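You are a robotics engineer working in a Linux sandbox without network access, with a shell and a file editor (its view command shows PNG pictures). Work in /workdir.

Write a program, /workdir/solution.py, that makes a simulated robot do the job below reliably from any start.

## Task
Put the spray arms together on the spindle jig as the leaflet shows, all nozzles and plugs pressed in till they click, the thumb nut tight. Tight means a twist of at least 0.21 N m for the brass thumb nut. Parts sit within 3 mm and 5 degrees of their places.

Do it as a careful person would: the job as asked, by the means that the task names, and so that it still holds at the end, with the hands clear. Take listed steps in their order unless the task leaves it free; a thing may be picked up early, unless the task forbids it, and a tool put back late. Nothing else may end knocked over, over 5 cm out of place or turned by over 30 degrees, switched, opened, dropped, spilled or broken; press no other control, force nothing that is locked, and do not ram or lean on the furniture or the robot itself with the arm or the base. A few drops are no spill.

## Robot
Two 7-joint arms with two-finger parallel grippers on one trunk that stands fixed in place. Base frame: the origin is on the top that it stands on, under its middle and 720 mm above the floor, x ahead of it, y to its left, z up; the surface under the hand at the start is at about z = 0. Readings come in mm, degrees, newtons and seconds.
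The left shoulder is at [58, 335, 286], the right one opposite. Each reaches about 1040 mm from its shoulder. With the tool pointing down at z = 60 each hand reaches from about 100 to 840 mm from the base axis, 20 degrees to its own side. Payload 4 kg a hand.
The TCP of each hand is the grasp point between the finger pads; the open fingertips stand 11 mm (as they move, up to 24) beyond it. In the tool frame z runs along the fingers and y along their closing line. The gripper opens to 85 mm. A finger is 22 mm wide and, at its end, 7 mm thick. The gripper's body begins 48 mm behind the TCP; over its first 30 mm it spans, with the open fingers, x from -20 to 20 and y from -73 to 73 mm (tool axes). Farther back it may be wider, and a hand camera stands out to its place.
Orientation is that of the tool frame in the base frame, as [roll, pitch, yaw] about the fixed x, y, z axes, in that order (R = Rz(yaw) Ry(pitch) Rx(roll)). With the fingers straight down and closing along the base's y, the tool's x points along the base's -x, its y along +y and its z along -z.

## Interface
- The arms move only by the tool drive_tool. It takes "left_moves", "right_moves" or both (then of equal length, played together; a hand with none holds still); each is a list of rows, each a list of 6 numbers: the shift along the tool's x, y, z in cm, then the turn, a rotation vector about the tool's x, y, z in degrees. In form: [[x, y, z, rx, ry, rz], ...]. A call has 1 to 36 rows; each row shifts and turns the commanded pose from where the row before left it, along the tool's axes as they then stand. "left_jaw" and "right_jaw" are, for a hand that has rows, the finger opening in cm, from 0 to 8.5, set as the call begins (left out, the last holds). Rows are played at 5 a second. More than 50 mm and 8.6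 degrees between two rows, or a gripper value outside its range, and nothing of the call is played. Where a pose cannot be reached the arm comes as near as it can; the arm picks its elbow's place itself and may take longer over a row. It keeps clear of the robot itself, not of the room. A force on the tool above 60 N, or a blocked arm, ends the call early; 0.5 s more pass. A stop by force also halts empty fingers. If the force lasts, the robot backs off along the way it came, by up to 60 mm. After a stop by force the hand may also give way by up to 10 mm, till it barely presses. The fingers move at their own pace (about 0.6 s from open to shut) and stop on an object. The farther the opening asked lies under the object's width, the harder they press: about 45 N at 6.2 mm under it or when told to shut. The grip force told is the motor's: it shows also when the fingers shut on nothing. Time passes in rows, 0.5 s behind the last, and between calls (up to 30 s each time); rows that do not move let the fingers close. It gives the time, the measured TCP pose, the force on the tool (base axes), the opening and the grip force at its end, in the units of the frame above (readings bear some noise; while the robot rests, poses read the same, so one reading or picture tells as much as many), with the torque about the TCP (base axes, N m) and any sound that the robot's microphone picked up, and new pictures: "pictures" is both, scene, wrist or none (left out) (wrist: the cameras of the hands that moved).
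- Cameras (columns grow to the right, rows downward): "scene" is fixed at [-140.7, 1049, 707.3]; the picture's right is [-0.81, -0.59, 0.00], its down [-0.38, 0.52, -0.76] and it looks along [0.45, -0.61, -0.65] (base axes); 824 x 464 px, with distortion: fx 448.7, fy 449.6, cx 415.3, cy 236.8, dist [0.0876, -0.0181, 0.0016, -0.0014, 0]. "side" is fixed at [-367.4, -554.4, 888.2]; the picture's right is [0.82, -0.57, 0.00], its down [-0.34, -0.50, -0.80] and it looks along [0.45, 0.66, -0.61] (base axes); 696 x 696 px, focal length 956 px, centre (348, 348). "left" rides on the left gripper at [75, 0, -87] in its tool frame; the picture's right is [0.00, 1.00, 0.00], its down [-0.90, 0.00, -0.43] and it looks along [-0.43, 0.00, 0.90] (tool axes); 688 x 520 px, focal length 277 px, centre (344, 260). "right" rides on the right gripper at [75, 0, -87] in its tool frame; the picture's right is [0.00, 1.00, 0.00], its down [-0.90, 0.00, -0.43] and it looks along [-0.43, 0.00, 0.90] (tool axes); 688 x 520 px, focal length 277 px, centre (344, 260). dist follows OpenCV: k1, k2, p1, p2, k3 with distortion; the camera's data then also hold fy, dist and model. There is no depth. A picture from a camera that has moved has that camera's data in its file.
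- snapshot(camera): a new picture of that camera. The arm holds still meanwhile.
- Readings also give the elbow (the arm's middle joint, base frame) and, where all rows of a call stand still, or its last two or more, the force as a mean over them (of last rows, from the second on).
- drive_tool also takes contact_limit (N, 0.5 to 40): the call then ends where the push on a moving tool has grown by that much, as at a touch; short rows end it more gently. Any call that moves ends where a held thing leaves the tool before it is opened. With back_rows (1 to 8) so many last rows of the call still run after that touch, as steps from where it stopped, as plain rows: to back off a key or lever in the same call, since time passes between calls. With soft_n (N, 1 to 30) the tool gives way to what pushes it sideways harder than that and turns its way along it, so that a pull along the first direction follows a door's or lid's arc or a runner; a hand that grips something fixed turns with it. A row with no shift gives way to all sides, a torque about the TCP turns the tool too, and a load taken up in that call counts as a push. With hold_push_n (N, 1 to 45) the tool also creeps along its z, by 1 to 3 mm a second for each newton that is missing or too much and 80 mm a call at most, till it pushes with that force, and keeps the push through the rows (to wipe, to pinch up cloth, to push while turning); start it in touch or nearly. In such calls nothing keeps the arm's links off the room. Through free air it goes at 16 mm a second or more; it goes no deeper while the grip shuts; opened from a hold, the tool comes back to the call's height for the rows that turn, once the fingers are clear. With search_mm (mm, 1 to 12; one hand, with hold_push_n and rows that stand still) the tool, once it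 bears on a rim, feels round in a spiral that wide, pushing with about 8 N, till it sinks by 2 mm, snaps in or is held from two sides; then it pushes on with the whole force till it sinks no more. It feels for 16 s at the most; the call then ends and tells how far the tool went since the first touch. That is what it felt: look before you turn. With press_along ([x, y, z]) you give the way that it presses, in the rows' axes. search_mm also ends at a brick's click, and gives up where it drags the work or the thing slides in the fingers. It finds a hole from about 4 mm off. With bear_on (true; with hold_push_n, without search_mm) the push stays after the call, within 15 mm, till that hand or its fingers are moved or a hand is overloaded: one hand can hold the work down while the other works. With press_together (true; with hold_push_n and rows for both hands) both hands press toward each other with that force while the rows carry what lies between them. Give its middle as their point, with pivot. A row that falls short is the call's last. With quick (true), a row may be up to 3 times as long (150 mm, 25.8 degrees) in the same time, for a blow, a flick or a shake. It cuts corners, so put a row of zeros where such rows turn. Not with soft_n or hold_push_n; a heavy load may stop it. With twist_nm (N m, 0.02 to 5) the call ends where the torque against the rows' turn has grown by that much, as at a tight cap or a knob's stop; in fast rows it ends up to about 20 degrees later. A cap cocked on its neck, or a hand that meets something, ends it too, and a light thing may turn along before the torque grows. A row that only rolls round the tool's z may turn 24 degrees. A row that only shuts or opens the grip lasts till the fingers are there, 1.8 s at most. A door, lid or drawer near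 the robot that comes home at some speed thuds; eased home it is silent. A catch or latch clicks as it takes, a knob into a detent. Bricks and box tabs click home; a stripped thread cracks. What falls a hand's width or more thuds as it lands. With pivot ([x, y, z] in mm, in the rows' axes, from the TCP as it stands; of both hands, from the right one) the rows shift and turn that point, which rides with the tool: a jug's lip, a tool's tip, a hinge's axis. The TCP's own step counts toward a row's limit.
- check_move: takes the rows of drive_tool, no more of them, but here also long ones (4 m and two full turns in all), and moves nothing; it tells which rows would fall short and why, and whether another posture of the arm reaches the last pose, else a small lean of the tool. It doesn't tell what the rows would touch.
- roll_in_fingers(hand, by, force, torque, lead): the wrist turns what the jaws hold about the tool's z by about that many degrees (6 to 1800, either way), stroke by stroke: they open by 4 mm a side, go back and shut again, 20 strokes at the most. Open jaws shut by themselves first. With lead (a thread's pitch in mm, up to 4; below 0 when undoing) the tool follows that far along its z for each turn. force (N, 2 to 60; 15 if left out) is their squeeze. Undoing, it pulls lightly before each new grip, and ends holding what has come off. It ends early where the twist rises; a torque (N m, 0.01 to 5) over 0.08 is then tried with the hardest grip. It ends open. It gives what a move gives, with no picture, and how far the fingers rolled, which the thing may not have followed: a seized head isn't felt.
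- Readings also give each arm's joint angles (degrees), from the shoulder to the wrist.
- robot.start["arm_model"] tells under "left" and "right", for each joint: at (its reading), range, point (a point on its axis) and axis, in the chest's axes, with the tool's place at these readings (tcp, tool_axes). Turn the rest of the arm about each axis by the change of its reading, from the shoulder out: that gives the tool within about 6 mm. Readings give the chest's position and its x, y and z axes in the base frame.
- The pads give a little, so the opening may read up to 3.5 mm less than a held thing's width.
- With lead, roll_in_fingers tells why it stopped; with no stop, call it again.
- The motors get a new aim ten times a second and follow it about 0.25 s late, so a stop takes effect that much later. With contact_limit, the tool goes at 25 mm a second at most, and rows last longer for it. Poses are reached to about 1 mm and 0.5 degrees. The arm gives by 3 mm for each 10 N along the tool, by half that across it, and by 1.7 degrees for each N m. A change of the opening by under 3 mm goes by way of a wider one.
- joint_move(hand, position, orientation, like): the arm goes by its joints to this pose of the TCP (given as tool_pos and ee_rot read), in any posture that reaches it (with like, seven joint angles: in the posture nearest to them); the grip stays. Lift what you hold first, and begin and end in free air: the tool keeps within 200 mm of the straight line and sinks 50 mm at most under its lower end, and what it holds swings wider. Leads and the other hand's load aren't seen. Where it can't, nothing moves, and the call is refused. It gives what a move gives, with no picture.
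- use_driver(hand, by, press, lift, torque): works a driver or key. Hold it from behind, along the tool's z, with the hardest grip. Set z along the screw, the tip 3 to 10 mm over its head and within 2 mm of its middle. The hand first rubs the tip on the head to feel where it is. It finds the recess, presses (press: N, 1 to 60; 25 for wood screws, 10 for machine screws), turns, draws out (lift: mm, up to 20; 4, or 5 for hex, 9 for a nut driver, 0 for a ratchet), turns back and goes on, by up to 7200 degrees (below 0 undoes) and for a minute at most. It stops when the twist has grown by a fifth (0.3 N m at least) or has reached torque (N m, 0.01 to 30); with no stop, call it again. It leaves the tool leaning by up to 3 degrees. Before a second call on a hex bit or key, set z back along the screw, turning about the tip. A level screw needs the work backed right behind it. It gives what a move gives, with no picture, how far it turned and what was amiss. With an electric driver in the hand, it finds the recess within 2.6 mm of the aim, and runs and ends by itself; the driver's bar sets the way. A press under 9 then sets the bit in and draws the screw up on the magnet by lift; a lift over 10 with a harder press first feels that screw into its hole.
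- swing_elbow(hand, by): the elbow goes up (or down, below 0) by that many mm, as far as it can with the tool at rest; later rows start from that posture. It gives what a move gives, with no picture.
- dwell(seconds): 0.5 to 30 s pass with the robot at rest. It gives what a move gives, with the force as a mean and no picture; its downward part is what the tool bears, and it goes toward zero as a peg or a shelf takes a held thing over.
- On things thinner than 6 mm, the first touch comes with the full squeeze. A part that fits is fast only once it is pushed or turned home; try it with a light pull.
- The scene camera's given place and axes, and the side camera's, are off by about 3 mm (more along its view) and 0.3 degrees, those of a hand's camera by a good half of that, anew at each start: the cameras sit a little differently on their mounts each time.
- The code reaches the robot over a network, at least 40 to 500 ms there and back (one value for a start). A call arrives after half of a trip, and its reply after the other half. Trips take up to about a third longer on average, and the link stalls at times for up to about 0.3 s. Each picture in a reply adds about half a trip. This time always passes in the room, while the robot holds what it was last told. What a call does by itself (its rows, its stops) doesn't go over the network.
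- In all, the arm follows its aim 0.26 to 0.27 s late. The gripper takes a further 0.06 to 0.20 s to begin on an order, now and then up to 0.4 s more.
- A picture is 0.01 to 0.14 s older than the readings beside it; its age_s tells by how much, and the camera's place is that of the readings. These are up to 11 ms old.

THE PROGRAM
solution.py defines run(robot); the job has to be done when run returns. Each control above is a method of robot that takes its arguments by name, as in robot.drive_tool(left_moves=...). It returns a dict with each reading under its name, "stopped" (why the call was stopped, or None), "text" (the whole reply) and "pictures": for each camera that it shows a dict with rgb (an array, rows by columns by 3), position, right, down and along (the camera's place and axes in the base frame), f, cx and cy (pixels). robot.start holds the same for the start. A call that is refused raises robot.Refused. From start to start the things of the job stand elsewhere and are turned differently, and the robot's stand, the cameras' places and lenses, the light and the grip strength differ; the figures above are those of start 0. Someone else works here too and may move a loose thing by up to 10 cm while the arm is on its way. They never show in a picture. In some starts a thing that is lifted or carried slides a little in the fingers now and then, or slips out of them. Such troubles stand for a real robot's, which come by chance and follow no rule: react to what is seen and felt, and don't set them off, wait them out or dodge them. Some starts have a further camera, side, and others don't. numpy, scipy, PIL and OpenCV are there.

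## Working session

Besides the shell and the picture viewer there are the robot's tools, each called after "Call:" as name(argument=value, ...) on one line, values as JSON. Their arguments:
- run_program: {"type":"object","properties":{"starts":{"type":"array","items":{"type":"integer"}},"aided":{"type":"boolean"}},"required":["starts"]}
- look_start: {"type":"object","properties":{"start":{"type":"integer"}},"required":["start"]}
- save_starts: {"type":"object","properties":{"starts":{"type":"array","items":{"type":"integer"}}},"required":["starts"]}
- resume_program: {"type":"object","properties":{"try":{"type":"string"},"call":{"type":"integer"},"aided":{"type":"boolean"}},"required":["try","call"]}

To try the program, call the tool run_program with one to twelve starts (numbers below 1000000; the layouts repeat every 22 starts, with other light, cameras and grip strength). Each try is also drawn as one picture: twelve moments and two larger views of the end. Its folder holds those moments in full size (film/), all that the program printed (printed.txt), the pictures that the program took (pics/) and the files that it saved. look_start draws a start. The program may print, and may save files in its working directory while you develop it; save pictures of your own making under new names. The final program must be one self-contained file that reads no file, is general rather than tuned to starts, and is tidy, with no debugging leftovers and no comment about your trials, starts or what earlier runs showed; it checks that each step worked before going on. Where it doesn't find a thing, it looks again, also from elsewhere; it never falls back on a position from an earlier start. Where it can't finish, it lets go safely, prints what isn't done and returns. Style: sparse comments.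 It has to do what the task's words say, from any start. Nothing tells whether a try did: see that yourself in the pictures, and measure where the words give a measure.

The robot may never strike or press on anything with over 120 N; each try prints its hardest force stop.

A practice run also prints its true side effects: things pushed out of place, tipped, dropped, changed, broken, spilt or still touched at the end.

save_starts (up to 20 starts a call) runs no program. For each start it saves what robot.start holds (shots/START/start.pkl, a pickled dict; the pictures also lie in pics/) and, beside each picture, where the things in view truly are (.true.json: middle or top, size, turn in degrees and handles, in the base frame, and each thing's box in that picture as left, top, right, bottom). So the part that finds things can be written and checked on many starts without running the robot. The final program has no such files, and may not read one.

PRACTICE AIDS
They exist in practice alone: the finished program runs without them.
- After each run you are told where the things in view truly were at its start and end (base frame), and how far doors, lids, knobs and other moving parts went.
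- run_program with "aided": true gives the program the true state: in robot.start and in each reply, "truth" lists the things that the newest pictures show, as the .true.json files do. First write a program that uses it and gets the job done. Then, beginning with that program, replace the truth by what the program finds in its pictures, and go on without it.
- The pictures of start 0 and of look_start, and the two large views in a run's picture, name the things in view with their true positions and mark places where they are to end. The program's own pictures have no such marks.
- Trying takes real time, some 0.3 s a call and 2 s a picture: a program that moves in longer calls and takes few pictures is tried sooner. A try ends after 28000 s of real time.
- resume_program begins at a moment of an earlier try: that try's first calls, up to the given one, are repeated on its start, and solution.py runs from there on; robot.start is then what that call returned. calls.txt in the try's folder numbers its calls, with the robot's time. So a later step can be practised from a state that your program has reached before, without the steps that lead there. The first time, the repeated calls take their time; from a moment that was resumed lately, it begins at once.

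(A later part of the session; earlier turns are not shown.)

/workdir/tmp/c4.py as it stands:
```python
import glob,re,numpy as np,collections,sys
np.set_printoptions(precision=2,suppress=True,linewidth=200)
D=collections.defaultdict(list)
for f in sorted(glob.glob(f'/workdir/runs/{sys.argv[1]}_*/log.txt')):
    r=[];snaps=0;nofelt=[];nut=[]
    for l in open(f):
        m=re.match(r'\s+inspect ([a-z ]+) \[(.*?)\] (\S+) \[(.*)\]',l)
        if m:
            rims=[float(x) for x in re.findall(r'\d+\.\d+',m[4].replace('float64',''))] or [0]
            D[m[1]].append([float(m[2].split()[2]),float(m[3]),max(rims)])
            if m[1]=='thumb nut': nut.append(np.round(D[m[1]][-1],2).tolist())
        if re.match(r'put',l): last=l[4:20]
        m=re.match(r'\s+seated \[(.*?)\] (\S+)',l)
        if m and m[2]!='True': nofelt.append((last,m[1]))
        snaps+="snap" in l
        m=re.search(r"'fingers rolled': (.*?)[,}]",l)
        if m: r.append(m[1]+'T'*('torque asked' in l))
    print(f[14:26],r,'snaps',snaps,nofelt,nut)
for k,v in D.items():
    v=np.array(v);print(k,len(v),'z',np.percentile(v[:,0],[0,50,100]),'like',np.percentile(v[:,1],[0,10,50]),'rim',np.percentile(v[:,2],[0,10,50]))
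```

```bash
cd /workdir && python tmp/c4.py 040 2>&1 | cut -c1-120 | head -6; grep -n "TROUBLE\|^plan\|^drag\|^draw\|search\|hunt\|thud" runs/040_start125/log.txt | cut -c1-190 | head -70
```

```text
040_start124 ['1030.0', '740.0', '398.0T'] snaps 14 [] [[-0.42, 0.7, 0.59], [-0.67, 0.74, 0.6]]
040_start125 ['1030.0', '740.0', '398.0T'] snaps 14 [] [[-0.11, 0.73, 0.61], [-0.23, 0.67, 0.6]]
040_start126 ['1030.0', '740.0', '398.0T'] snaps 14 [('large end plug [', '-1.73  2.11  1.  ')] [[-0.46, 0.73, 0.65], [-
040_start127 ['1030.0', '740.0', '398.0T'] snaps 14 [] [[-0.51, 0.78, 0.66], [-0.24, 0.76, 0.64]]
040_start128 ['960.0', '820.0', '372.0T'] snaps 14 [] [[0.47, 0.74, 0.63], [-0.57, 0.79, 0.55]]
040_start129 ['1030.0', '740.0', '398.0T'] snaps 14 [] [[-0.57, 0.82, 0.68], [-0.27, 0.76, 0.6]]
56:plan bearing bush [494.32 581.5   -0.  ] room 7.0 [491.02 587.79  26.35 -62.32  40.     0.  ] stance 1 
67:TROUBLE the large end plug was not where it had been seen
68:plan bearing bush [492.57 582.68  -0.  ] room 7.0 [ 496.08  588.86   26.35 -119.6    40.      0.  ] stance 1 
93:plan wash arm [327.36 477.43  -0.  ] room 7.0 [333.48 477.29  26.68 178.72  40.     0.  ] stance 1 
120:plan wash nozzle [118.22 462.53   0.  ] room 7.0 [ 122.39  463.98   37.47 -160.81   30.      0.  ] stance 1 
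130:TROUBLE the wash nozzle was not where it had been seen
131:plan wash nozzle [122.22 509.87   8.  ] room 7.0 [125.57 533.8   27.77 -97.96  32.     0.  ] stance 0 relay
145:TROUBLE the large end plug was not where it had been seen
146:plan wash nozzle [175.26 609.36  -0.  ] room 7.0 [ 175.26  609.36   35.22 -103.5     0.     -0.  ] stance 1 
163:TROUBLE the wash nozzle slipped out of the fingers
184:plan wash nozzle [270.1  529.94   8.  ] room 7.0 [279.46 518.4   27.74 -50.97  15.     0.  ] stance 0 relay
204:plan wash nozzle [375.29 484.     8.  ] room 7.0 [353.31 497.88  27.02 -32.27  40.     0.  ] stance 0 relay
225:plan wash nozzle [132.53 632.2   -0.  ] room 7.0 [132.53 632.2   35.22 111.75  -0.     0.  ] stance 1 
247:plan wash nozzle [122.86 510.31   8.  ] room 7.0 [125.49 536.17  27.02 -95.81  40.     0.  ] stance 0 relay
259:TROUBLE the large end plug was not where it had been seen
260:plan wash nozzle [123.5  509.81   8.  ] room 7.0 [125.05 527.89  27.74 -94.9   15.     0.  ] stance 0 relay
279:plan wash nozzle [136.88 659.2    8.  ] room 7.0 [155.29 640.85  27.02 135.09  40.     0.  ] stance 0 relay
300:plan wash nozzle [297.3  714.11  -0.  ] room 7.0 [297.3  714.11  35.22   7.06  -0.     0.  ] stance 1 
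322:plan wash nozzle [408.87 676.04  -0.  ] room 7.0 [408.87 676.04  35.22 -90.07   0.    -0.  ] stance 1 
349:plan wash nozzle [465.35 630.26   0.  ] room 7.0 [ 465.35  630.26   35.22 -110.     -0.      0.  ] stance 1 
375:plan wash nozzle [406.47 717.46   0.  ] room 7.0 [406.47 717.46  35.22 178.59   0.    -0.  ] stance 1 
399:plan wash nozzle [565.26 570.11   0.  ] room 7.0 [565.26 570.11  35.22 160.    -0.     0.  ] stance 1 
423:plan large end plug [ 64.73 570.38  -0.  ] room 7.0 [  65.17  571.21   36.57 -117.82   10.      0.  ] stance 1 
446:plan large end plug [437.9  559.46  -0.  ] room 7.0 [ 437.9   559.46   35.02 -119.56    0.      0.  ] stance 1 
468:plan spacer sleeve [360.57 702.96  -0.  ] room 6.0 [360.57 702.96  36.86  -6.17   0.     0.  ] stance 1 
492:plan rinse arm [332.73  37.43  -0.  ] room 7.0 [332.73  37.43  25.78 179.18  -0.     0.  ] stance 1 
505:TROUBLE the rinse arm slipped out of the fingers
522:plan rinse arm [332.43  30.    -0.  ] room 7.0 [332.43  30.    25.78  -1.2    0.     0.  ] stance 1 
549:plan rinse nozzle [144.55 184.05   0.  ] room 7.0 [146.27 182.88  36.56 145.81  20.     0.  ] stance 1 
573:plan rinse nozzle [147.53 113.43   0.  ] room 7.0 [148.2  112.72  35.8  133.2   10.     0.  ] stance 1 
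597:plan rinse nozzle [106.44 -79.73   0.  ] room 7.0 [106.44 -79.73  34.26  68.04  -0.     0.  ] stance 1 
619:plan rinse nozzle [615.01  -7.09  -0.  ] room 7.0 [615.01  -7.09  34.26 132.05  -0.    -0.  ] stance 1 
643:plan small end plug [89.74 56.84 -0.  ] room 6.8 [ 90.66  57.14  35.7   18.47 -10.     0.  ] stance 1 
668:plan small end plug [543.58 -55.09  -0.  ] room 7.0 [541.82 -56.12  36.46  30.09  20.    -0.  ] stance 1 
693:plan thrust ring [391.4 -40.5   0. ] room 7.0 [391.4  -40.5   25.07  92.8    0.     0.  ] stance 1 
715:plan thumb nut [524.59   4.51  -0.  ] room 7.0 [524.59   4.51  27.71  67.85  -0.    -0.  ] stance 1 
```

```bash
cd /workdir && cat src/c_vision.py
```

```text
# ---------------------------------------------------------------- seeing

ON_TABLE = np.array([6, 6, 1e-3, 1e-3, 1e-3, 15])
MOUNT_PLAY = np.array([2, 2, 2, 0.3, 0.3, 0.3])
GRID = 1.5
HUES = {"red": (0, 11), "orange": (21, 9), "brass": (47, 16), "yellow": (48, 15), "green": (140, 30), "blue": (223, 25)}


def sample(image, uv, method=cv2.INTER_LINEAR):
    uv = uv.astype(np.float32)
    return cv2.remap(image, uv[..., 0], uv[..., 1], method, borderMode=cv2.BORDER_REPLICATE)


class View:
    """A picture of the hand's camera; mount is the shared correction of that camera's place."""

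    def __init__(self, picture, gap, mount):
        self.image = cv2.GaussianBlur(np.sqrt(255 * np.float32(picture["rgb"])), (0, 0), 0.6)
        sparse = self.image[::8, ::8].reshape(-1, 3) + 1
        self.image /= np.median(sparse / sparse.mean(1, keepdims=True), 0)
        axes = Rotation.from_matrix(np.array([picture[key] for key in ("right", "down", "along")]).T).as_matrix()
        self.given, self.mount = frame(picture["position"], axes), mount
        self.focal, self.centre = picture["f"], np.array([picture["cx"], picture["cy"]]) - 0.5
        rows, columns = np.indices(self.image.shape[:2])
        aside, tips = np.abs(columns - self.centre[0]), 279 + 15 * (gap / 85) ** 3
        free = (rows < tips + np.maximum(aside - 2.3 * gap / 2 - 70, 0) * 0.25) | ((aside < 2.2 * gap / 2) & (rows < 428))
        self.sight = np.pad(np.float32(3000 * free[3:, 3:-3]), ((3, 0), (3, 3)))

    @property
    def camera(self):
        return self.given @ frame(self.mount[:3], turn(self.mount[3:]))

    def local(self, points):
        camera = self.camera
        return (points - camera[:3, 3]) @ camera[:3, :3]

    def pixels(self, points):
        local = self.local(points)
        return local[..., :2] / np.maximum(local[..., 2:], 1) * self.focal + self.centre

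    def shows(self, points):
        depth = self.local(points)[..., 2]
        whole = np.clip(np.rint(self.pixels(points)), 0, np.array(self.sight.shape[::-1]) - 1).astype(int)
        return (depth > 20) & (depth < self.sight[whole[..., 1], whole[..., 0]])

    def hide(self, bodies):
        """Leave out what lies behind these convex bodies, each given by its corners."""
        drawn = np.full_like(self.sight, 3000)
        for points in sorted(bodies, key=lambda points: -self.local(points.mean(0))[2]):
            ahead = points[self.local(points)[:, 2] > 15]
            if len(ahead) > 2:
                cv2.fillConvexPoly(drawn, cv2.convexHull(np.int32(self.pixels(ahead))), self.local(ahead.mean(0))[2])
        self.sight = np.minimum(self.sight, drawn)


def contours(view, kind, where, spacing=2.5):
    """Visible points of the kind's edges, with their normals in the picture."""
    points, normals = np.zeros((0, 3)), np.zeros((0, 2))
    _, side, eye = placed(np.linalg.inv(where), view.camera[:3, 3])
    lines = kind.lines if eye > kind.height else list(kind.underside) if eye < 0 else []
    if Thing(kind, where).stance == ON_EDGE:
        lines = lines + [flank(kind) * [1, np.sign(side), 1]]
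    for number, corners in enumerate(kind.solids[::1 if eye > kind.stem else -1] + lines):
        corners = placed(where, corners)
        uv = view.pixels(corners)
        solid = number < len(kind.solids)
        if solid:
            order = cv2.convexHull(np.float32(uv), returnPoints=False).ravel()
            corners, uv = corners[order], uv[order]
        sides = np.roll(uv, -1, 0) - uv
        lengths = np.maximum(norm(sides), 1e-6)
        outward = sides[:, ::-1] * [1, -1] / lengths[:, None]
        if solid:
            seen = ((view.pixels(points)[:, None] - uv) * outward).sum(2).max(1) > 0.7
            points, normals = points[seen], normals[seen]
        ends = np.cumsum(lengths)
        count = int(np.clip(ends[-1] / spacing, 8, 250))
        marks = (np.arange(count) + 0.5) * ends[-1] / count
        k = np.searchsorted(ends, marks)
        share = (1 - (ends[k] - marks) / lengths[k])[:, None]
        points = np.r_[points, corners[k] * (1 - share) + np.roll(corners, -1, 0)[k] * share]
        normals = np.r_[normals, outward[k]]
    seen = view.shows(points)
    return points[seen], normals[seen]


def nearest_edges(view, points, normals, reach):
    """Offset (pixels, along the normal) of the picture's sharp edge near each point, and its weight."""
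    steps = np.arange(-reach - 3, reach + 3.01, 0.25)
    profile = sample(view.image, view.pixels(points)[:, None] + steps[:, None] * normals[:, None], cv2.INTER_CUBIC)
    slope = norm(profile[:, 4:] - profile[:, :-4]) / 1.73
    slope, steps = (slope - ndimage.grey_opening(slope, (1, 19)))[:, 8:-8], steps[10:-10]
    peak = (slope[:, 1:-1] >= slope[:, 2:]) & (slope[:, 1:-1] > slope[:, :-2])
    rating = peak * np.sqrt(slope[:, 1:-1]) * np.exp(-0.5 * (steps[1:-1] / reach) ** 2)
    rows, k = np.arange(len(points)), rating.argmax(1) + 1
    before, top, after = slope[rows, k - 1], slope[rows, k], slope[rows, k + 1]
    offset = steps[k] + 0.125 * np.clip((before - after) / np.minimum(before - 2 * top + after, -1e-3), -1, 1)
    return offset, np.clip(top / 4 - 0.4, 0, 1) * peak[rows, k - 1]


def fit(views, kind, where, play=ON_TABLE, axes=np.eye(3), reaches=(4, 3, 2, 1.5), calibrate=False):
    """Lay the kind's edges on those of the pictures. It may shift and turn by about play, in these axes."""
    prior = 1 / np.r_[play, MOUNT_PLAY if calibrate else np.full(6, 1e-4)] ** 2
    total = np.zeros(12)
    for reach in reaches:
        middle = placed(where, UP * kind.height / 2)
        slopes, offsets, weights = [np.zeros((0, 12))], [[]], [[]]
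        for view in views:
            points, normals = contours(view, kind, where)
            if len(points):
                offset, weight = nearest_edges(view, points, normals, reach)
                local = view.local(points)
                pull = np.c_[normals, -(normals * local[:, :2]).sum(1) / local[:, 2]] * view.focal / local[:, 2:]
                world = pull @ view.camera[:3, :3].T
                slopes.append(np.c_[world @ axes, np.radians(np.cross(points - middle, world)) @ axes,
                                    -pull, -np.radians(np.cross(local, pull))])
                offsets.append(offset)
                weights.append(weight)
        slopes, offsets, weights = (np.concatenate(column) for column in (slopes, offsets, weights))
        step = np.zeros(12)
        for scale in reach * np.array([1, 0.6, 0.4, 0.3, 0.25]):
            weighted = slopes.T * weights / (1 + ((offsets - slopes @ step) / scale) ** 2)
            step = np.linalg.solve(weighted @ slopes + np.diag(prior), weighted @ offsets - prior * total)
        total += step
        where = frame(middle + axes @ step[:3], turn(axes @ step[3:6])) @ frame(-middle) @ where
        if calibrate:
            views[0].mount += step[6:]
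    return where


def agreement(view, kind, where):
    """The share of the kind's edges that the picture bears out."""
    points, normals = contours(view, kind, where)
    if not len(points):
        return 0
    offset, weight = nearest_edges(view, points, normals, 1.5)
    bloom = np.clip(np.median(offset), -0.5, 0.2)
    return np.mean(weight * np.exp(-0.5 * ((offset - bloom) / 0.7) ** 2))


def outline(kind, where):
    return placed(where, kind.solids[-1] if kind.solids else kind.lines[0])


def showing(views, kind, where):
    """The nearest views that show the thing."""
    views = [view for view in views if view.shows(outline(kind, where)).mean() > 0.65]
    return sorted(views, key=lambda view: norm(view.camera[:3, 3] - where[:3, 3]))[:4]


def is_coloured(kind, on, beside):
    """Whether these pixels have the kind's colour, given those around them."""
    on, beside = (np.moveaxis(np.float32(pixels), -1, 0) ** 2 / 255 + 1 for pixels in (on, beside))
    saturation = np.ptp(on, 0) / on.max(0)
    if kind.colour in HUES:
        (hue, spread), (red, green, blue) = HUES[kind.colour], on
        glare = (kind is NUT) & (on.min(0) > 200) & (on.mean(0) > 1.1 * beside.mean(0))
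        return glare | (saturation > 0.25) & (abs(wrap(heading((2 * red - green - blue, 1.73 * (green - blue))) - hue)) < spread)
    dark = on.mean(0) < np.maximum(0.68 * beside.mean(0), 40)
    return (kind.colour == "any") | (saturation < 0.25) & (dark == (kind.colour == "black"))


def colour_fits(view, kind, where):
    uv = view.pixels(outline(kind, where))
    rings = (np.concatenate([uv.mean(0) + share * (uv - uv.mean(0)) for share in shares])
             for shares in ((0.55, 0.7, 0.85), (1.3, 1.5)))
    return is_coloured(kind, *(np.median(sample(view.image, spots[None])[0], 0) for spots in rings))


def has_colour(views, kind, where):
    return bool(views) and np.mean([colour_fits(view, kind, where) for view in views]) >= 0.5


def likeness(views, kind, where):
    if not has_colour(views, kind, where):
        return 0
    return np.mean([agreement(view, kind, where) for view in views])


def level_grid(low, high, z):
    return np.stack(np.meshgrid(*(np.arange(a, b, GRID) for a, b in zip(low, high)), [z], indexing="ij"), -1)[:, :, 0]


def peaks(scores, least):
    """The cells of the local maxima, the highest first."""
    cells = np.argwhere((scores == ndimage.maximum_filter(scores, 9)) & (scores > least))
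    return cells[np.argsort(-scores[tuple(cells.T)])]


def colour_patches(views, kind, low, high):
    """The points just above the table where the views agree on a patch of the kind's colour and size."""
    points, votes, weights = level_grid(low, high, 12), 0, 0.5
    for view in views:
        flat, seen = sample(view.image, view.pixels(points)), view.shows(points)
        votes += seen * is_coloured(kind, flat, cv2.medianBlur(np.uint8(flat.clip(0, 255)), 41))
        weights += seen
    patch, around = (ndimage.gaussian_filter(votes / weights, share * kind.width / GRID) for share in (0.25, 0.8))
    return points[tuple(peaks(patch - around, 0.15).T)]


def edge_field(views, points):
    """Seen from above on this grid: the edges' directions (doubled, as a complex number), averaged over the views."""
    field, weights = 0j, 1e-9
    for view in views:
        flat = sample(view.image, view.pixels(points))
        slope = (cv2.Sobel(flat, cv2.CV_32F, 0, 1) + 1j * cv2.Sobel(flat, cv2.CV_32F, 1, 0)) / 8
        weight = view.shows(points) * (300 / norm(points - view.camera[:3, 3])) ** 3
        field = field + weight * (slope ** 2).sum(2) / ((np.abs(slope) ** 2).sum(2) + 3 * 3 ** 2)
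        weights = weights + weight
    return field / (weights + 0.05)


def top_lines(kind):
    if kind.length:
        return kind.lines or kind.solids[:1]
    head = kind.solids[-1]
    rim = circle(kind.width / 2, head[norm(head[:, :2]) > kind.width / 2 - 1.5, 2].max())
    return [rim] + ([] if kind in HOLES else kind.lines)


def strokes(lines, spacing):
    """The middles and the spans of short pieces of these closed lines."""
    points, sides = [], []
    for line in lines:
        for a, b in zip(line, np.roll(line, -1, 0)):
            pieces = int(norm(b - a) / spacing) + 1
            points += list(a + (np.arange(pieces)[:, None] + 0.5) / pieces * (b - a))
            sides += [(b - a) / pieces] * pieces
    return np.array(points), np.array(sides)


def proposals(views, kind, low, high, count, yaws=(0,), least=0.15):
    """The places between the corners low and high where the kind's top face shows best."""
    lines = top_lines(kind)
    radius = int(norm(lines[0][:, :2]).max() / GRID) + 2
    spots = level_grid(np.subtract(low, radius * GRID), np.add(high, radius * GRID), lines[0][0, 2])
    field = edge_field(views, spots)
    field = np.float32(np.dstack([field.real, field.imag]))
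    (points, sides), scores = strokes(lines, GRID), []
    for yaw in yaws:
        along = (sides @ about_z(yaw).T) @ [1, 1j, 0]
        cells = np.rint(points @ about_z(yaw).T / GRID)[:, :2].astype(int) + radius
        stamp = np.zeros((2 * radius + 1,) * 2, complex)
        np.add.at(stamp, tuple(cells.T), -along ** 2 / np.abs(along) / np.abs(along).sum())
        scores.append(cv2.matchTemplate(field, np.float32(np.dstack([stamp.real, stamp.imag])), cv2.TM_CCORR))
    which = np.argmax(scores, 0)
    return [frame(at_height(spots[i + radius, j + radius], 0), about_z(yaws[which[i, j]]))
            for i, j in peaks(np.max(scores, 0), least)[:count]]


def edge_distances(view):
    """For twelve directions: how far each pixel is from a sharp edge that runs that way."""
    dx, dy = (cv2.Sobel(view.image, cv2.CV_32F, k, 1 - k) for k in (1, 0))
    edges = cv2.Canny(np.int16(dx), np.int16(dy), 14, 24, L2gradient=True) > 0
    runs = np.angle(-((dx + 1j * dy) ** 2).sum(2), deg=True) / 2
    return np.array([cv2.distanceTransform(np.uint8(~edges | (np.abs(wrap(runs - 15 * k, 180)) > 16)), cv2.DIST_L2, 3)
                     for k in range(12)])


def tumbled_proposals(views, kind, low, high, chance):
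    """Where an arm may lie at any height and lean: poses drawn by lot, the best of them refined in rounds."""
    fields, half = [edge_distances(view) for view in views], UP * kind.height / 2
    points, sides = strokes([kind.lines[0], kind.lines[1][::8]], 20)
    points, sides = np.r_[points - half, (points - half) * [1, 1, -1]], np.r_[sides, sides]
    ends, on_rim = np.stack([points, points + sides / 4]), norm(points[:, :2]) > 10

    def rate(poses, tolerance):
        axes = Rotation.from_euler("ZYX", poses[:, 3:], degrees=True).as_matrix()
        spots, total = poses[:, None, None, :3] + ends @ axes[:, None].transpose(0, 1, 3, 2), 0
        for view, field in zip(views, fields):
            facing = ((view.camera[:3, 3] - poses[:, None, :3]) @ axes - points) * points > 0
            seen, uv = facing[..., 2] | facing[..., 1] & on_rim, view.pixels(spots)
            k = np.rint(heading((uv[:, 1] - uv[:, 0]).T).T / 15).astype(int) % 12
            column, row = np.clip(np.rint(uv[:, 0]).astype(int), 0, np.array(field.shape[:0:-1]) - 1).transpose(2, 0, 1)
            along, across = (np.maximum(1 - field[j, row, column] / tolerance, 0) for j in (k, k - 6))
            total += (np.where(view.shows(spots[:, 0]), along - 0.5 * across, 0.15) * seen).sum(1) / seen.sum(1).clip(1)
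        return total

    least, most = np.array([[*low, half[2] - 2, -10, -30, -100], [*high, 100, 190, 30, 100]])
    poses = chance.triangular(least, [*(low + high) / 2, kind.height, 90, 0, 0], most, (60000, 6))
    poses[:, 3] = chance.uniform(0, 180, len(poses))
    for tolerance, kept in ((16, 1500), (11, 600), (8, 250), (6, 100), (4, 50), (3, 30), (2.5, 20), (2, 12)):
        poses = poses[np.argsort(-np.concatenate([rate(part, tolerance) for part in np.array_split(poses, 40)]))]
        cells = np.floor(poses[:, :5] / (tolerance * np.array([3, 3, 4, 1, 2])))
        best = poses[np.sort(np.unique(cells, axis=0, return_index=True)[1])[:kept]]
        steps = chance.normal(size=(8000 // kept, kept, 6)) * tolerance * [0.7, 0.7, 1, 0.3, 0.6, 5]
        poses = np.vstack([best, *(best + steps * chance.uniform(0, 1.5, (len(steps), kept, 1)))]).clip(least, most)
    return [frame(pose[:3], Rotation.from_euler("ZYX", pose[3:], degrees=True).as_matrix()) @ frame(-half) for pose in best]


def right_face(views, arm):
    """Score and place of an arm, judged also by its hub and by the nozzle holes that only its top face has."""
    def holes(where, lines):
        eyes = [placed(np.linalg.inv(where), view.camera[:3, 3]) for view in views]
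        return [agreement(view, replace(arm.kind, lines=lines), where) for view, eye in zip(views, eyes)
                if eye[2] - arm.kind.height > 0.25 * norm(eye)]

    faces = arm.where, arm.turned([180, 0, 0])
    hub = max((share for face in faces for share in holes(face, arm.kind.lines[1:2])), default=1)
    where = max(faces, key=lambda face: max(holes(face, arm.kind.lines[2:]), default=0.4 * hub))
    return min(likeness(views, arm.kind, where), hub), Thing(arm.kind, where)
```

```bash
cd /workdir && cat src/d_plan.py
```

```text
# ---------------------------------------------------------------- reach and clearance

UPPER_ARM, FOREARM, HAND_LENGTH = 420.8, 314.3, 309.5
SHOULDER = {"left": np.array([60.0, 330.0, 286.0]), "right": np.array([60.0, -330.0, 286.0])}
JOINT_LOW = np.array([-165, -2, -1, 16, -150, 12, -155])
JOINT_HIGH = np.array([165, 110, 1, 142, 150, 112, 155])
LEAST_LEAN = 12  # with the upper arm more upright than this, a swing lets the elbow wander


def all_tool_axes(poses):
    """Tool axes for poses given as x, y, z, yaw, tilt, roll."""
    return Rotation.from_euler("ZYX", poses[..., 3:] * [1, -1, 1], degrees=True).as_matrix() * [-1, 1, -1]


def angles_of(axes):
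    return Rotation.from_matrix(axes * [-1, 1, -1]).as_euler("ZYX", degrees=True) * [1, -1, 1]


def raised(poses, height):
    return poses + [0, 0, height, 0, 0, 0]


def drawn_back(poses, distance):
    return poses - distance * all_tool_axes(poses)[..., 2] @ np.eye(3, 6)


def from_column(points):
    return norm(points[..., :2] - SHOULDER["left"][:2])


def backed(poses, height):
    """Raised; next to the arm's column and at a tall or leaning part also drawn back along the fingers."""
    share = np.clip((140 - from_column(poses)) / 30, (poses[..., 2] > 135) | (np.abs(poses[..., 5]) > 20), 1)[..., None]
    return raised(poses, height) + share * (drawn_back(poses, height) - poses) * [1, 1, 0, 0, 0, 0]


def postures(side, poses):
    """Elbow-up joint angles (signs of the left arm), elbows and wrists."""
    axes = all_tool_axes(poses)
    wrist = poses[:, :3] - HAND_LENGTH * axes[:, :, 2]
    w = wrist - SHOULDER[side]
    cosine = (norm(w) ** 2 - UPPER_ARM ** 2 - FOREARM ** 2) / (2 * UPPER_ARM * FOREARM)
    bend = np.arccos(np.clip(cosine, -1, 1))
    swing = np.arctan2(w[:, 1], w[:, 0])
    lean = np.arctan2(norm(w[:, :2]), w[:, 2]) - np.arctan2(FOREARM * np.sin(bend), UPPER_ARM + FOREARM * np.cos(bend))
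    forearm = Rotation.from_euler("ZY", np.c_[swing, lean + bend]).as_matrix()
    m = forearm.transpose(0, 2, 1) @ axes * [-1, -1, 1]
    joints = np.degrees(np.c_[-swing, lean, 0 * lean, bend, np.arctan2(m[:, 1, 2], m[:, 0, 2]),
                              np.arccos(np.clip(m[:, 2, 2], -1, 1)), np.arctan2(m[:, 2, 1], -m[:, 2, 0])])
    upper = np.c_[np.sin(lean) * np.cos(swing), np.sin(lean) * np.sin(swing), np.cos(lean)]
    return joints, SHOULDER[side] + UPPER_ARM * upper, wrist


def joint_room(joints):
    return np.minimum(joints - JOINT_LOW, JOINT_HIGH - joints)[:, [0, 1, 3, 4, 5, 6]].min(1)


def finger_reach(gap):
    """How far the fingertips stand beyond the TCP."""
    return np.sqrt(57.1 ** 2 - (gap / 2 - 4.9) ** 2) - 32.8


def hand_balls(gap):
    """Balls (x, y, z, radius) that cover the hand, in the tool frame."""
    g, tip = gap / 2, finger_reach(gap)
    balls = [(0, 0, z, r) for z, r in ((-125, 50), (-165, 48), (-210, 50), (-260, 54))]
    balls += [(82, 0, -97, 27), (55, 0, -112, 17), (-44, 0, -92, 24), (-44, 0, -110, 24)]
    balls += [(58, y, -151, 32) for y in (-28, 0, 28)]
    balls += [(x, y, z, 12) for x in (-8, 8) for y in (-12, 0, 12) for z in (-60, -76, -92)]
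    balls += [(x, 0, -50, 2) for x in (-17, 17)]
    for s in (-1, 1):
        balls += [(x, s * y, tip - z, 0) for x in (-11, 0, 11) for y in (g, g + 8.5) for z in (0, 8, 17, 27)]
        knuckle, link, elbow = np.array([(g + 13, tip - 42), (g + 24, tip - 50), (52 + 0.25 * g, -66 - 0.4 * g)])
        for t, x in itertools.product((0, 0.3, 0.65, 1), (-7, 7)):
            y, z = knuckle + t * (elbow - knuckle)
            balls.append((x, s * y, z, 11 + 3 * t))
        balls += [(0, s * y, z, 12) for y, z in np.linspace(link, elbow, 4)[:3]] + [(0, s * 35, -85, 22)]
    return np.array(balls, float)


def block(centre, half, axes=np.eye(3), rounding=0.0):
    return np.r_[centre, half, axes.ravel(), rounding]


def post(place, radius, low, high):
    return block(at_height(place, (low + high) / 2), (radius, radius, (high - low) / 2), rounding=radius)


def rod(a, b, radius):
    along = (b - a) / norm(b - a)
    axes = Rotation.align_vectors([along], [UP])[0].as_matrix()
    return block((a + b) / 2, (radius, radius, norm(b - a) / 2 + 0.6 * radius), axes, radius)


def block_top(b):
    return b[2] + np.abs(b[12:15]) @ b[3:6]


def shrunk(b, by):
    return b - block(np.zeros(3), np.full(3, by), np.zeros((3, 3)), by)


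def distances(points, blocks):
    """Signed distance from each point to the nearest of the blocks."""
    nearest = np.full(points.shape[:-1], 500.0)
    low, high = points.reshape(-1, 3).min(0), points.reshape(-1, 3).max(0)
    for b in blocks:
        if norm(b[:3] - np.clip(b[:3], low, high)) - norm(b[3:6]) > 100:
            continue
        q = np.abs((points - b[:3]) @ b[6:15].reshape(3, 3)) - b[3:6]
        qx, qy, qz = q[..., 0] + b[15], q[..., 1] + b[15], q[..., 2]
        flat = np.hypot(np.maximum(qx, 0), np.maximum(qy, 0)) + np.minimum(np.maximum(qx, qy), 0) - b[15]
        d = np.hypot(np.maximum(flat, 0), np.maximum(qz, 0)) + np.minimum(np.maximum(flat, qz), 0)
        nearest = np.minimum(nearest, d)
    return nearest


# The arms' columns, the zone that the arm keeps free round the left one, and the camera pole.
ROBOT_FIXTURES = [
    post(SHOULDER["left"], 50, 0, 340), post(SHOULDER["right"], 52, 0, 340),
    post((63.6, 335), 50, 17, 115), post((63.6, 335), 53, 25, 115), post((63.6, 335), 55.5, 34, 115),
    post((0, 0), 54, 0, 62), post((0, 0), 34, 0, 90), block((-20, 0, 96), (99, 31, 13), rounding=8),
    post((-90, 0), 40, 70, 124), rod(np.array([-5.0, 0, 110]), np.array([-260.0, 0, 800]), 24),
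]


def clearance(side, poses, balls, blocks):
    """Least distance of the hand, its load and the arm from the blocks, for each pose."""
    points = poses[:, None, :3] + balls[:, :3] @ all_tool_axes(poses).transpose(0, 2, 1)
    hand = (distances(points, blocks) - balls[:, 3]).min(1)
    _, elbow, wrist = postures(side, poses)
    links = np.stack([wrist + t * (elbow - wrist) for t in (0, 0.25, 0.5, 0.75, 1)]
                     + [(2 * elbow + SHOULDER[side]) / 3], 1)
    tall = [b for b in blocks if block_top(b) > 150]
    return np.minimum(hand, distances(links, tall).min(1) - 65)


def to_polar(side, pose):
    """Bearing and radius about the shoulder, height, yaw clear of the last joint's stop, tilt, roll."""
    offset = pose[:3] - SHOULDER[side]
    bearing = heading(offset)
    twist = postures(side, pose[None])[0][0, 6]
    return np.r_[bearing, norm(offset[:2]), pose[2], wrap(pose[3] - bearing + 180 + twist) - twist, pose[4:]]


def from_polar(side, rows):
    bearing = np.radians(rows[:, 0])
    x, y = SHOULDER[side][:2, None] + rows[:, 1] * [np.cos(bearing), np.sin(bearing)]
    return np.c_[x, y, rows[:, 2], rows[:, 0] + rows[:, 3] + 180, rows[:, 4:]]


def polar_path(side, corners, pace=1.0):
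    """Poses along the corners, spaced to fit the rows of one drive."""
    legs = [np.linspace(a, b, 25)[1:] for a, b in zip(corners, corners[1:])]
    fine = from_polar(side, np.vstack([corners[0]] + legs))
    steps = np.diff(fine, axis=0) / pace
    run = np.r_[0, np.cumsum(np.maximum(norm(steps[:, :3]) / 44, norm(steps[:, 3:]) / 7.8) + 1e-9)]
    marks = np.linspace(0, run[-1], max(2, int(np.ceil(run[-1])) + 1))
    return np.array([np.interp(marks, run, column) for column in fine.T]).T


def plain_ways(side, a, b):
    """Ways round the shoulder, straight or by a higher and wider arc, the shortest first."""
    def via(row, other, height, radius, share):
        corner = row + share * (other - row)
        corner[1:3] = radius or row[1], max(row[2], height)
        return corner

    options = [[a, b]]
    for choice in itertools.product((110, 150, 190, 240, 320, 400), (None, 420, 320), (0, 0.2)):
        early, late = via(a, b, *choice), via(b, a, *choice)
        options += [[a, early, late, b], [a, early, b], [a, late, b]]
    return sorted((polar_path(side, corners) for corners in options), key=len)


def winding_way(side, a, b, spare, least):
    """Grow a tree of clear legs from each end till the two meet, then leave out the needless corners."""
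    scale, chance = np.array([4, 1, 1, 1.5, 3, 6]), np.random.default_rng(0)

    def advance(row, aim):
        leg = np.linspace(row, aim, int(norm((aim - row) * scale) / 12) + 2)
        clear = int(np.cumprod(spare(from_polar(side, leg[1:])) > least).sum())
        return aim if clear == len(leg) - 1 else leg[int(0.7 * clear)]

    def grow(tree, aim):
        branch = tree[norm((np.array([branch[-1] for branch in tree]) - aim) * scale).argmin()]
        tree.append(branch + [advance(branch[-1], aim)])
        return tree[-1][-1]

    trees = [[[a]], [[b]]]
    for number in range(1000):
        own, other = trees[number % 2], trees[1 - number % 2]
        aim = own[chance.integers(len(own))][-1] + chance.normal((0, 15, 20, 0, 0, 0), chance.choice((20, 60, 150))) / scale
        tip = grow(own, aim)
        if grow(other, tip) is tip:
            corners, kept = trees[0][-1] + trees[1][-1][::-1], [a]
            while corners:
                k = next((k for k in range(len(corners) - 1, 0, -1) if advance(kept[-1], corners[k]) is corners[k]), 0)
                kept, corners = kept + [corners[k]], corners[k + 1:]
            return np.vstack([from_polar(side, a[None])] + [polar_path(side, leg, 0.45)[1:] for leg in zip(kept, kept[1:])])
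    return None


def find_path(side, start, goal, balls, blocks):
    """A clear way between two poses, or None. Near its ends it may be as tight as they are."""
    ends = np.array([start, goal])
    end_clear, end_joints = clearance(side, ends, balls, blocks) - 1, postures(side, ends)[0]
    end_room = min(joint_room(end_joints).min() - 1.5, 0)

    def spare(poses):
        joints = postures(side, poses)[0]
        lean = (end_joints[:, 1] + 0.3 * np.abs(joints[:, :1] - end_joints[:, 0])).min(1).clip(max=LEAST_LEAN) - 4
        smooth = np.abs(np.diff(joints, axis=0, prepend=joints[:1])).max(1) < 20
        wanted = np.minimum(14, (end_clear + 0.1 * norm(poses[:, None, :3] - ends[:, :3])).min(1))
        least = np.minimum(wanted / 2, wanted)
        share = (clearance(side, poses, balls, blocks) - least) / np.maximum(least, 1)
        return np.where((joint_room(joints) >= end_room) & (joints[:, 1] > lean) & smooth, share, -1)

    a, b = to_polar(side, start), to_polar(side, goal)
    best, most = None, 0.4
    for number, path in enumerate(plain_ways(side, a, b)):
        margin = spare(ndimage.zoom(path, (2 - 1 / len(path), 1), order=1)).min()
        if margin > most:
            best, most = path, margin
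        if most > 1 - number / 200:
            break
    for least in (0.8, 0):
        if best is None:
            best = winding_way(side, a, b, spare, least)
    return best


def thing_blocks(thing):
    kind, axes = thing.kind, thing.where[:3, :3]
    if kind.length:
        return [block(thing.middle, (a[0], b[1], kind.height / 2), axes) for a, b in zip(kind.edge, kind.edge[1:] or kind.edge)]
    return [block(thing.middle, (kind.width / 2, kind.width / 2, kind.height / 2), axes, kind.width / 2)]


def thing_balls(thing):
    kind = thing.kind
    xs = np.linspace(-1, 1, 21) * (kind.length / 2 - 10) if kind.length else [0]
    centres = placed(thing.where, box(xs, (0,), (kind.height / 2,)))
    return np.c_[centres, np.full(len(centres), 16)]


def spanned(where, xs, ys, zs, rounding=0.0):
    low, high = np.array([xs, ys, zs], float).T
    return block(placed(where, (low + high) / 2), (high - low) / 2, where[:3, :3], rounding)


def jig_blocks(jig):
    cradles = [spanned(jig @ frame(0 * UP, about_z(angle)), (span - 6, span + 6), (-half, half), (0, top + 1))
               for angle, (span, half, top) in CRADLES.items()]
    return cradles + [spanned(jig, (-135, 135), (-157, 157), (0, PLATE_TOP), 125),
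                      post(jig[:2, 3], 6, 0, SPINDLE_TOP), post(jig[:2, 3], 17, 0, COLLAR_TOP)]


def room_blocks(station):
    """What is built round the jig's station: table, wall, rack, utensil board and leaflet stand."""
    spans = [((-2000, 2000), (-2000, 2000), (-200, 0)), ((360, 500), (-2000, 2000), (0, 50)),
             ((378, 900), (-2000, 2000), (0, 2000)), ((-160, 500), (570, 1200), (0, 2000)),
             ((-158, 192), (-900, -422), (0, 22)), ((-140, 175), (-900, -450), (0, 60)), ((250, 360), (-212, 212), (0, 150))]
    leaflet = block(placed(station, np.array([272.0, 0, 112])), (40, 213, 157), station[:3, :3] @ about_y(29.4))
    return [spanned(station, *span) for span in spans] + [leaflet]


def screens(station, jig):
    """The tall bodies that hide parts of the table, in convex pieces."""
    heights = np.linspace(0, 1, 16)
    leaflet = [placed(station, box((160 + 150 * t, 358), (-213, 0, 213), (268 * t,))) for t in heights]
    column = [circle(48, 345 * t, SHOULDER["left"]) for t in heights]
    pole = [circle(24, 100 + 500 * t, (-190 * t, 0)) for t in heights]
    pieces = [np.r_[a, b] for layers in (leaflet, column, pole) for a, b in zip(layers, layers[1:])]
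    pieces += [placed(jig, solid) for solid in JIG.solids[2:]]
    return pieces + [np.r_[circle(51, 0), circle(51, 50)], box((-125, 76), (-29, 29), (86, 108))]
```

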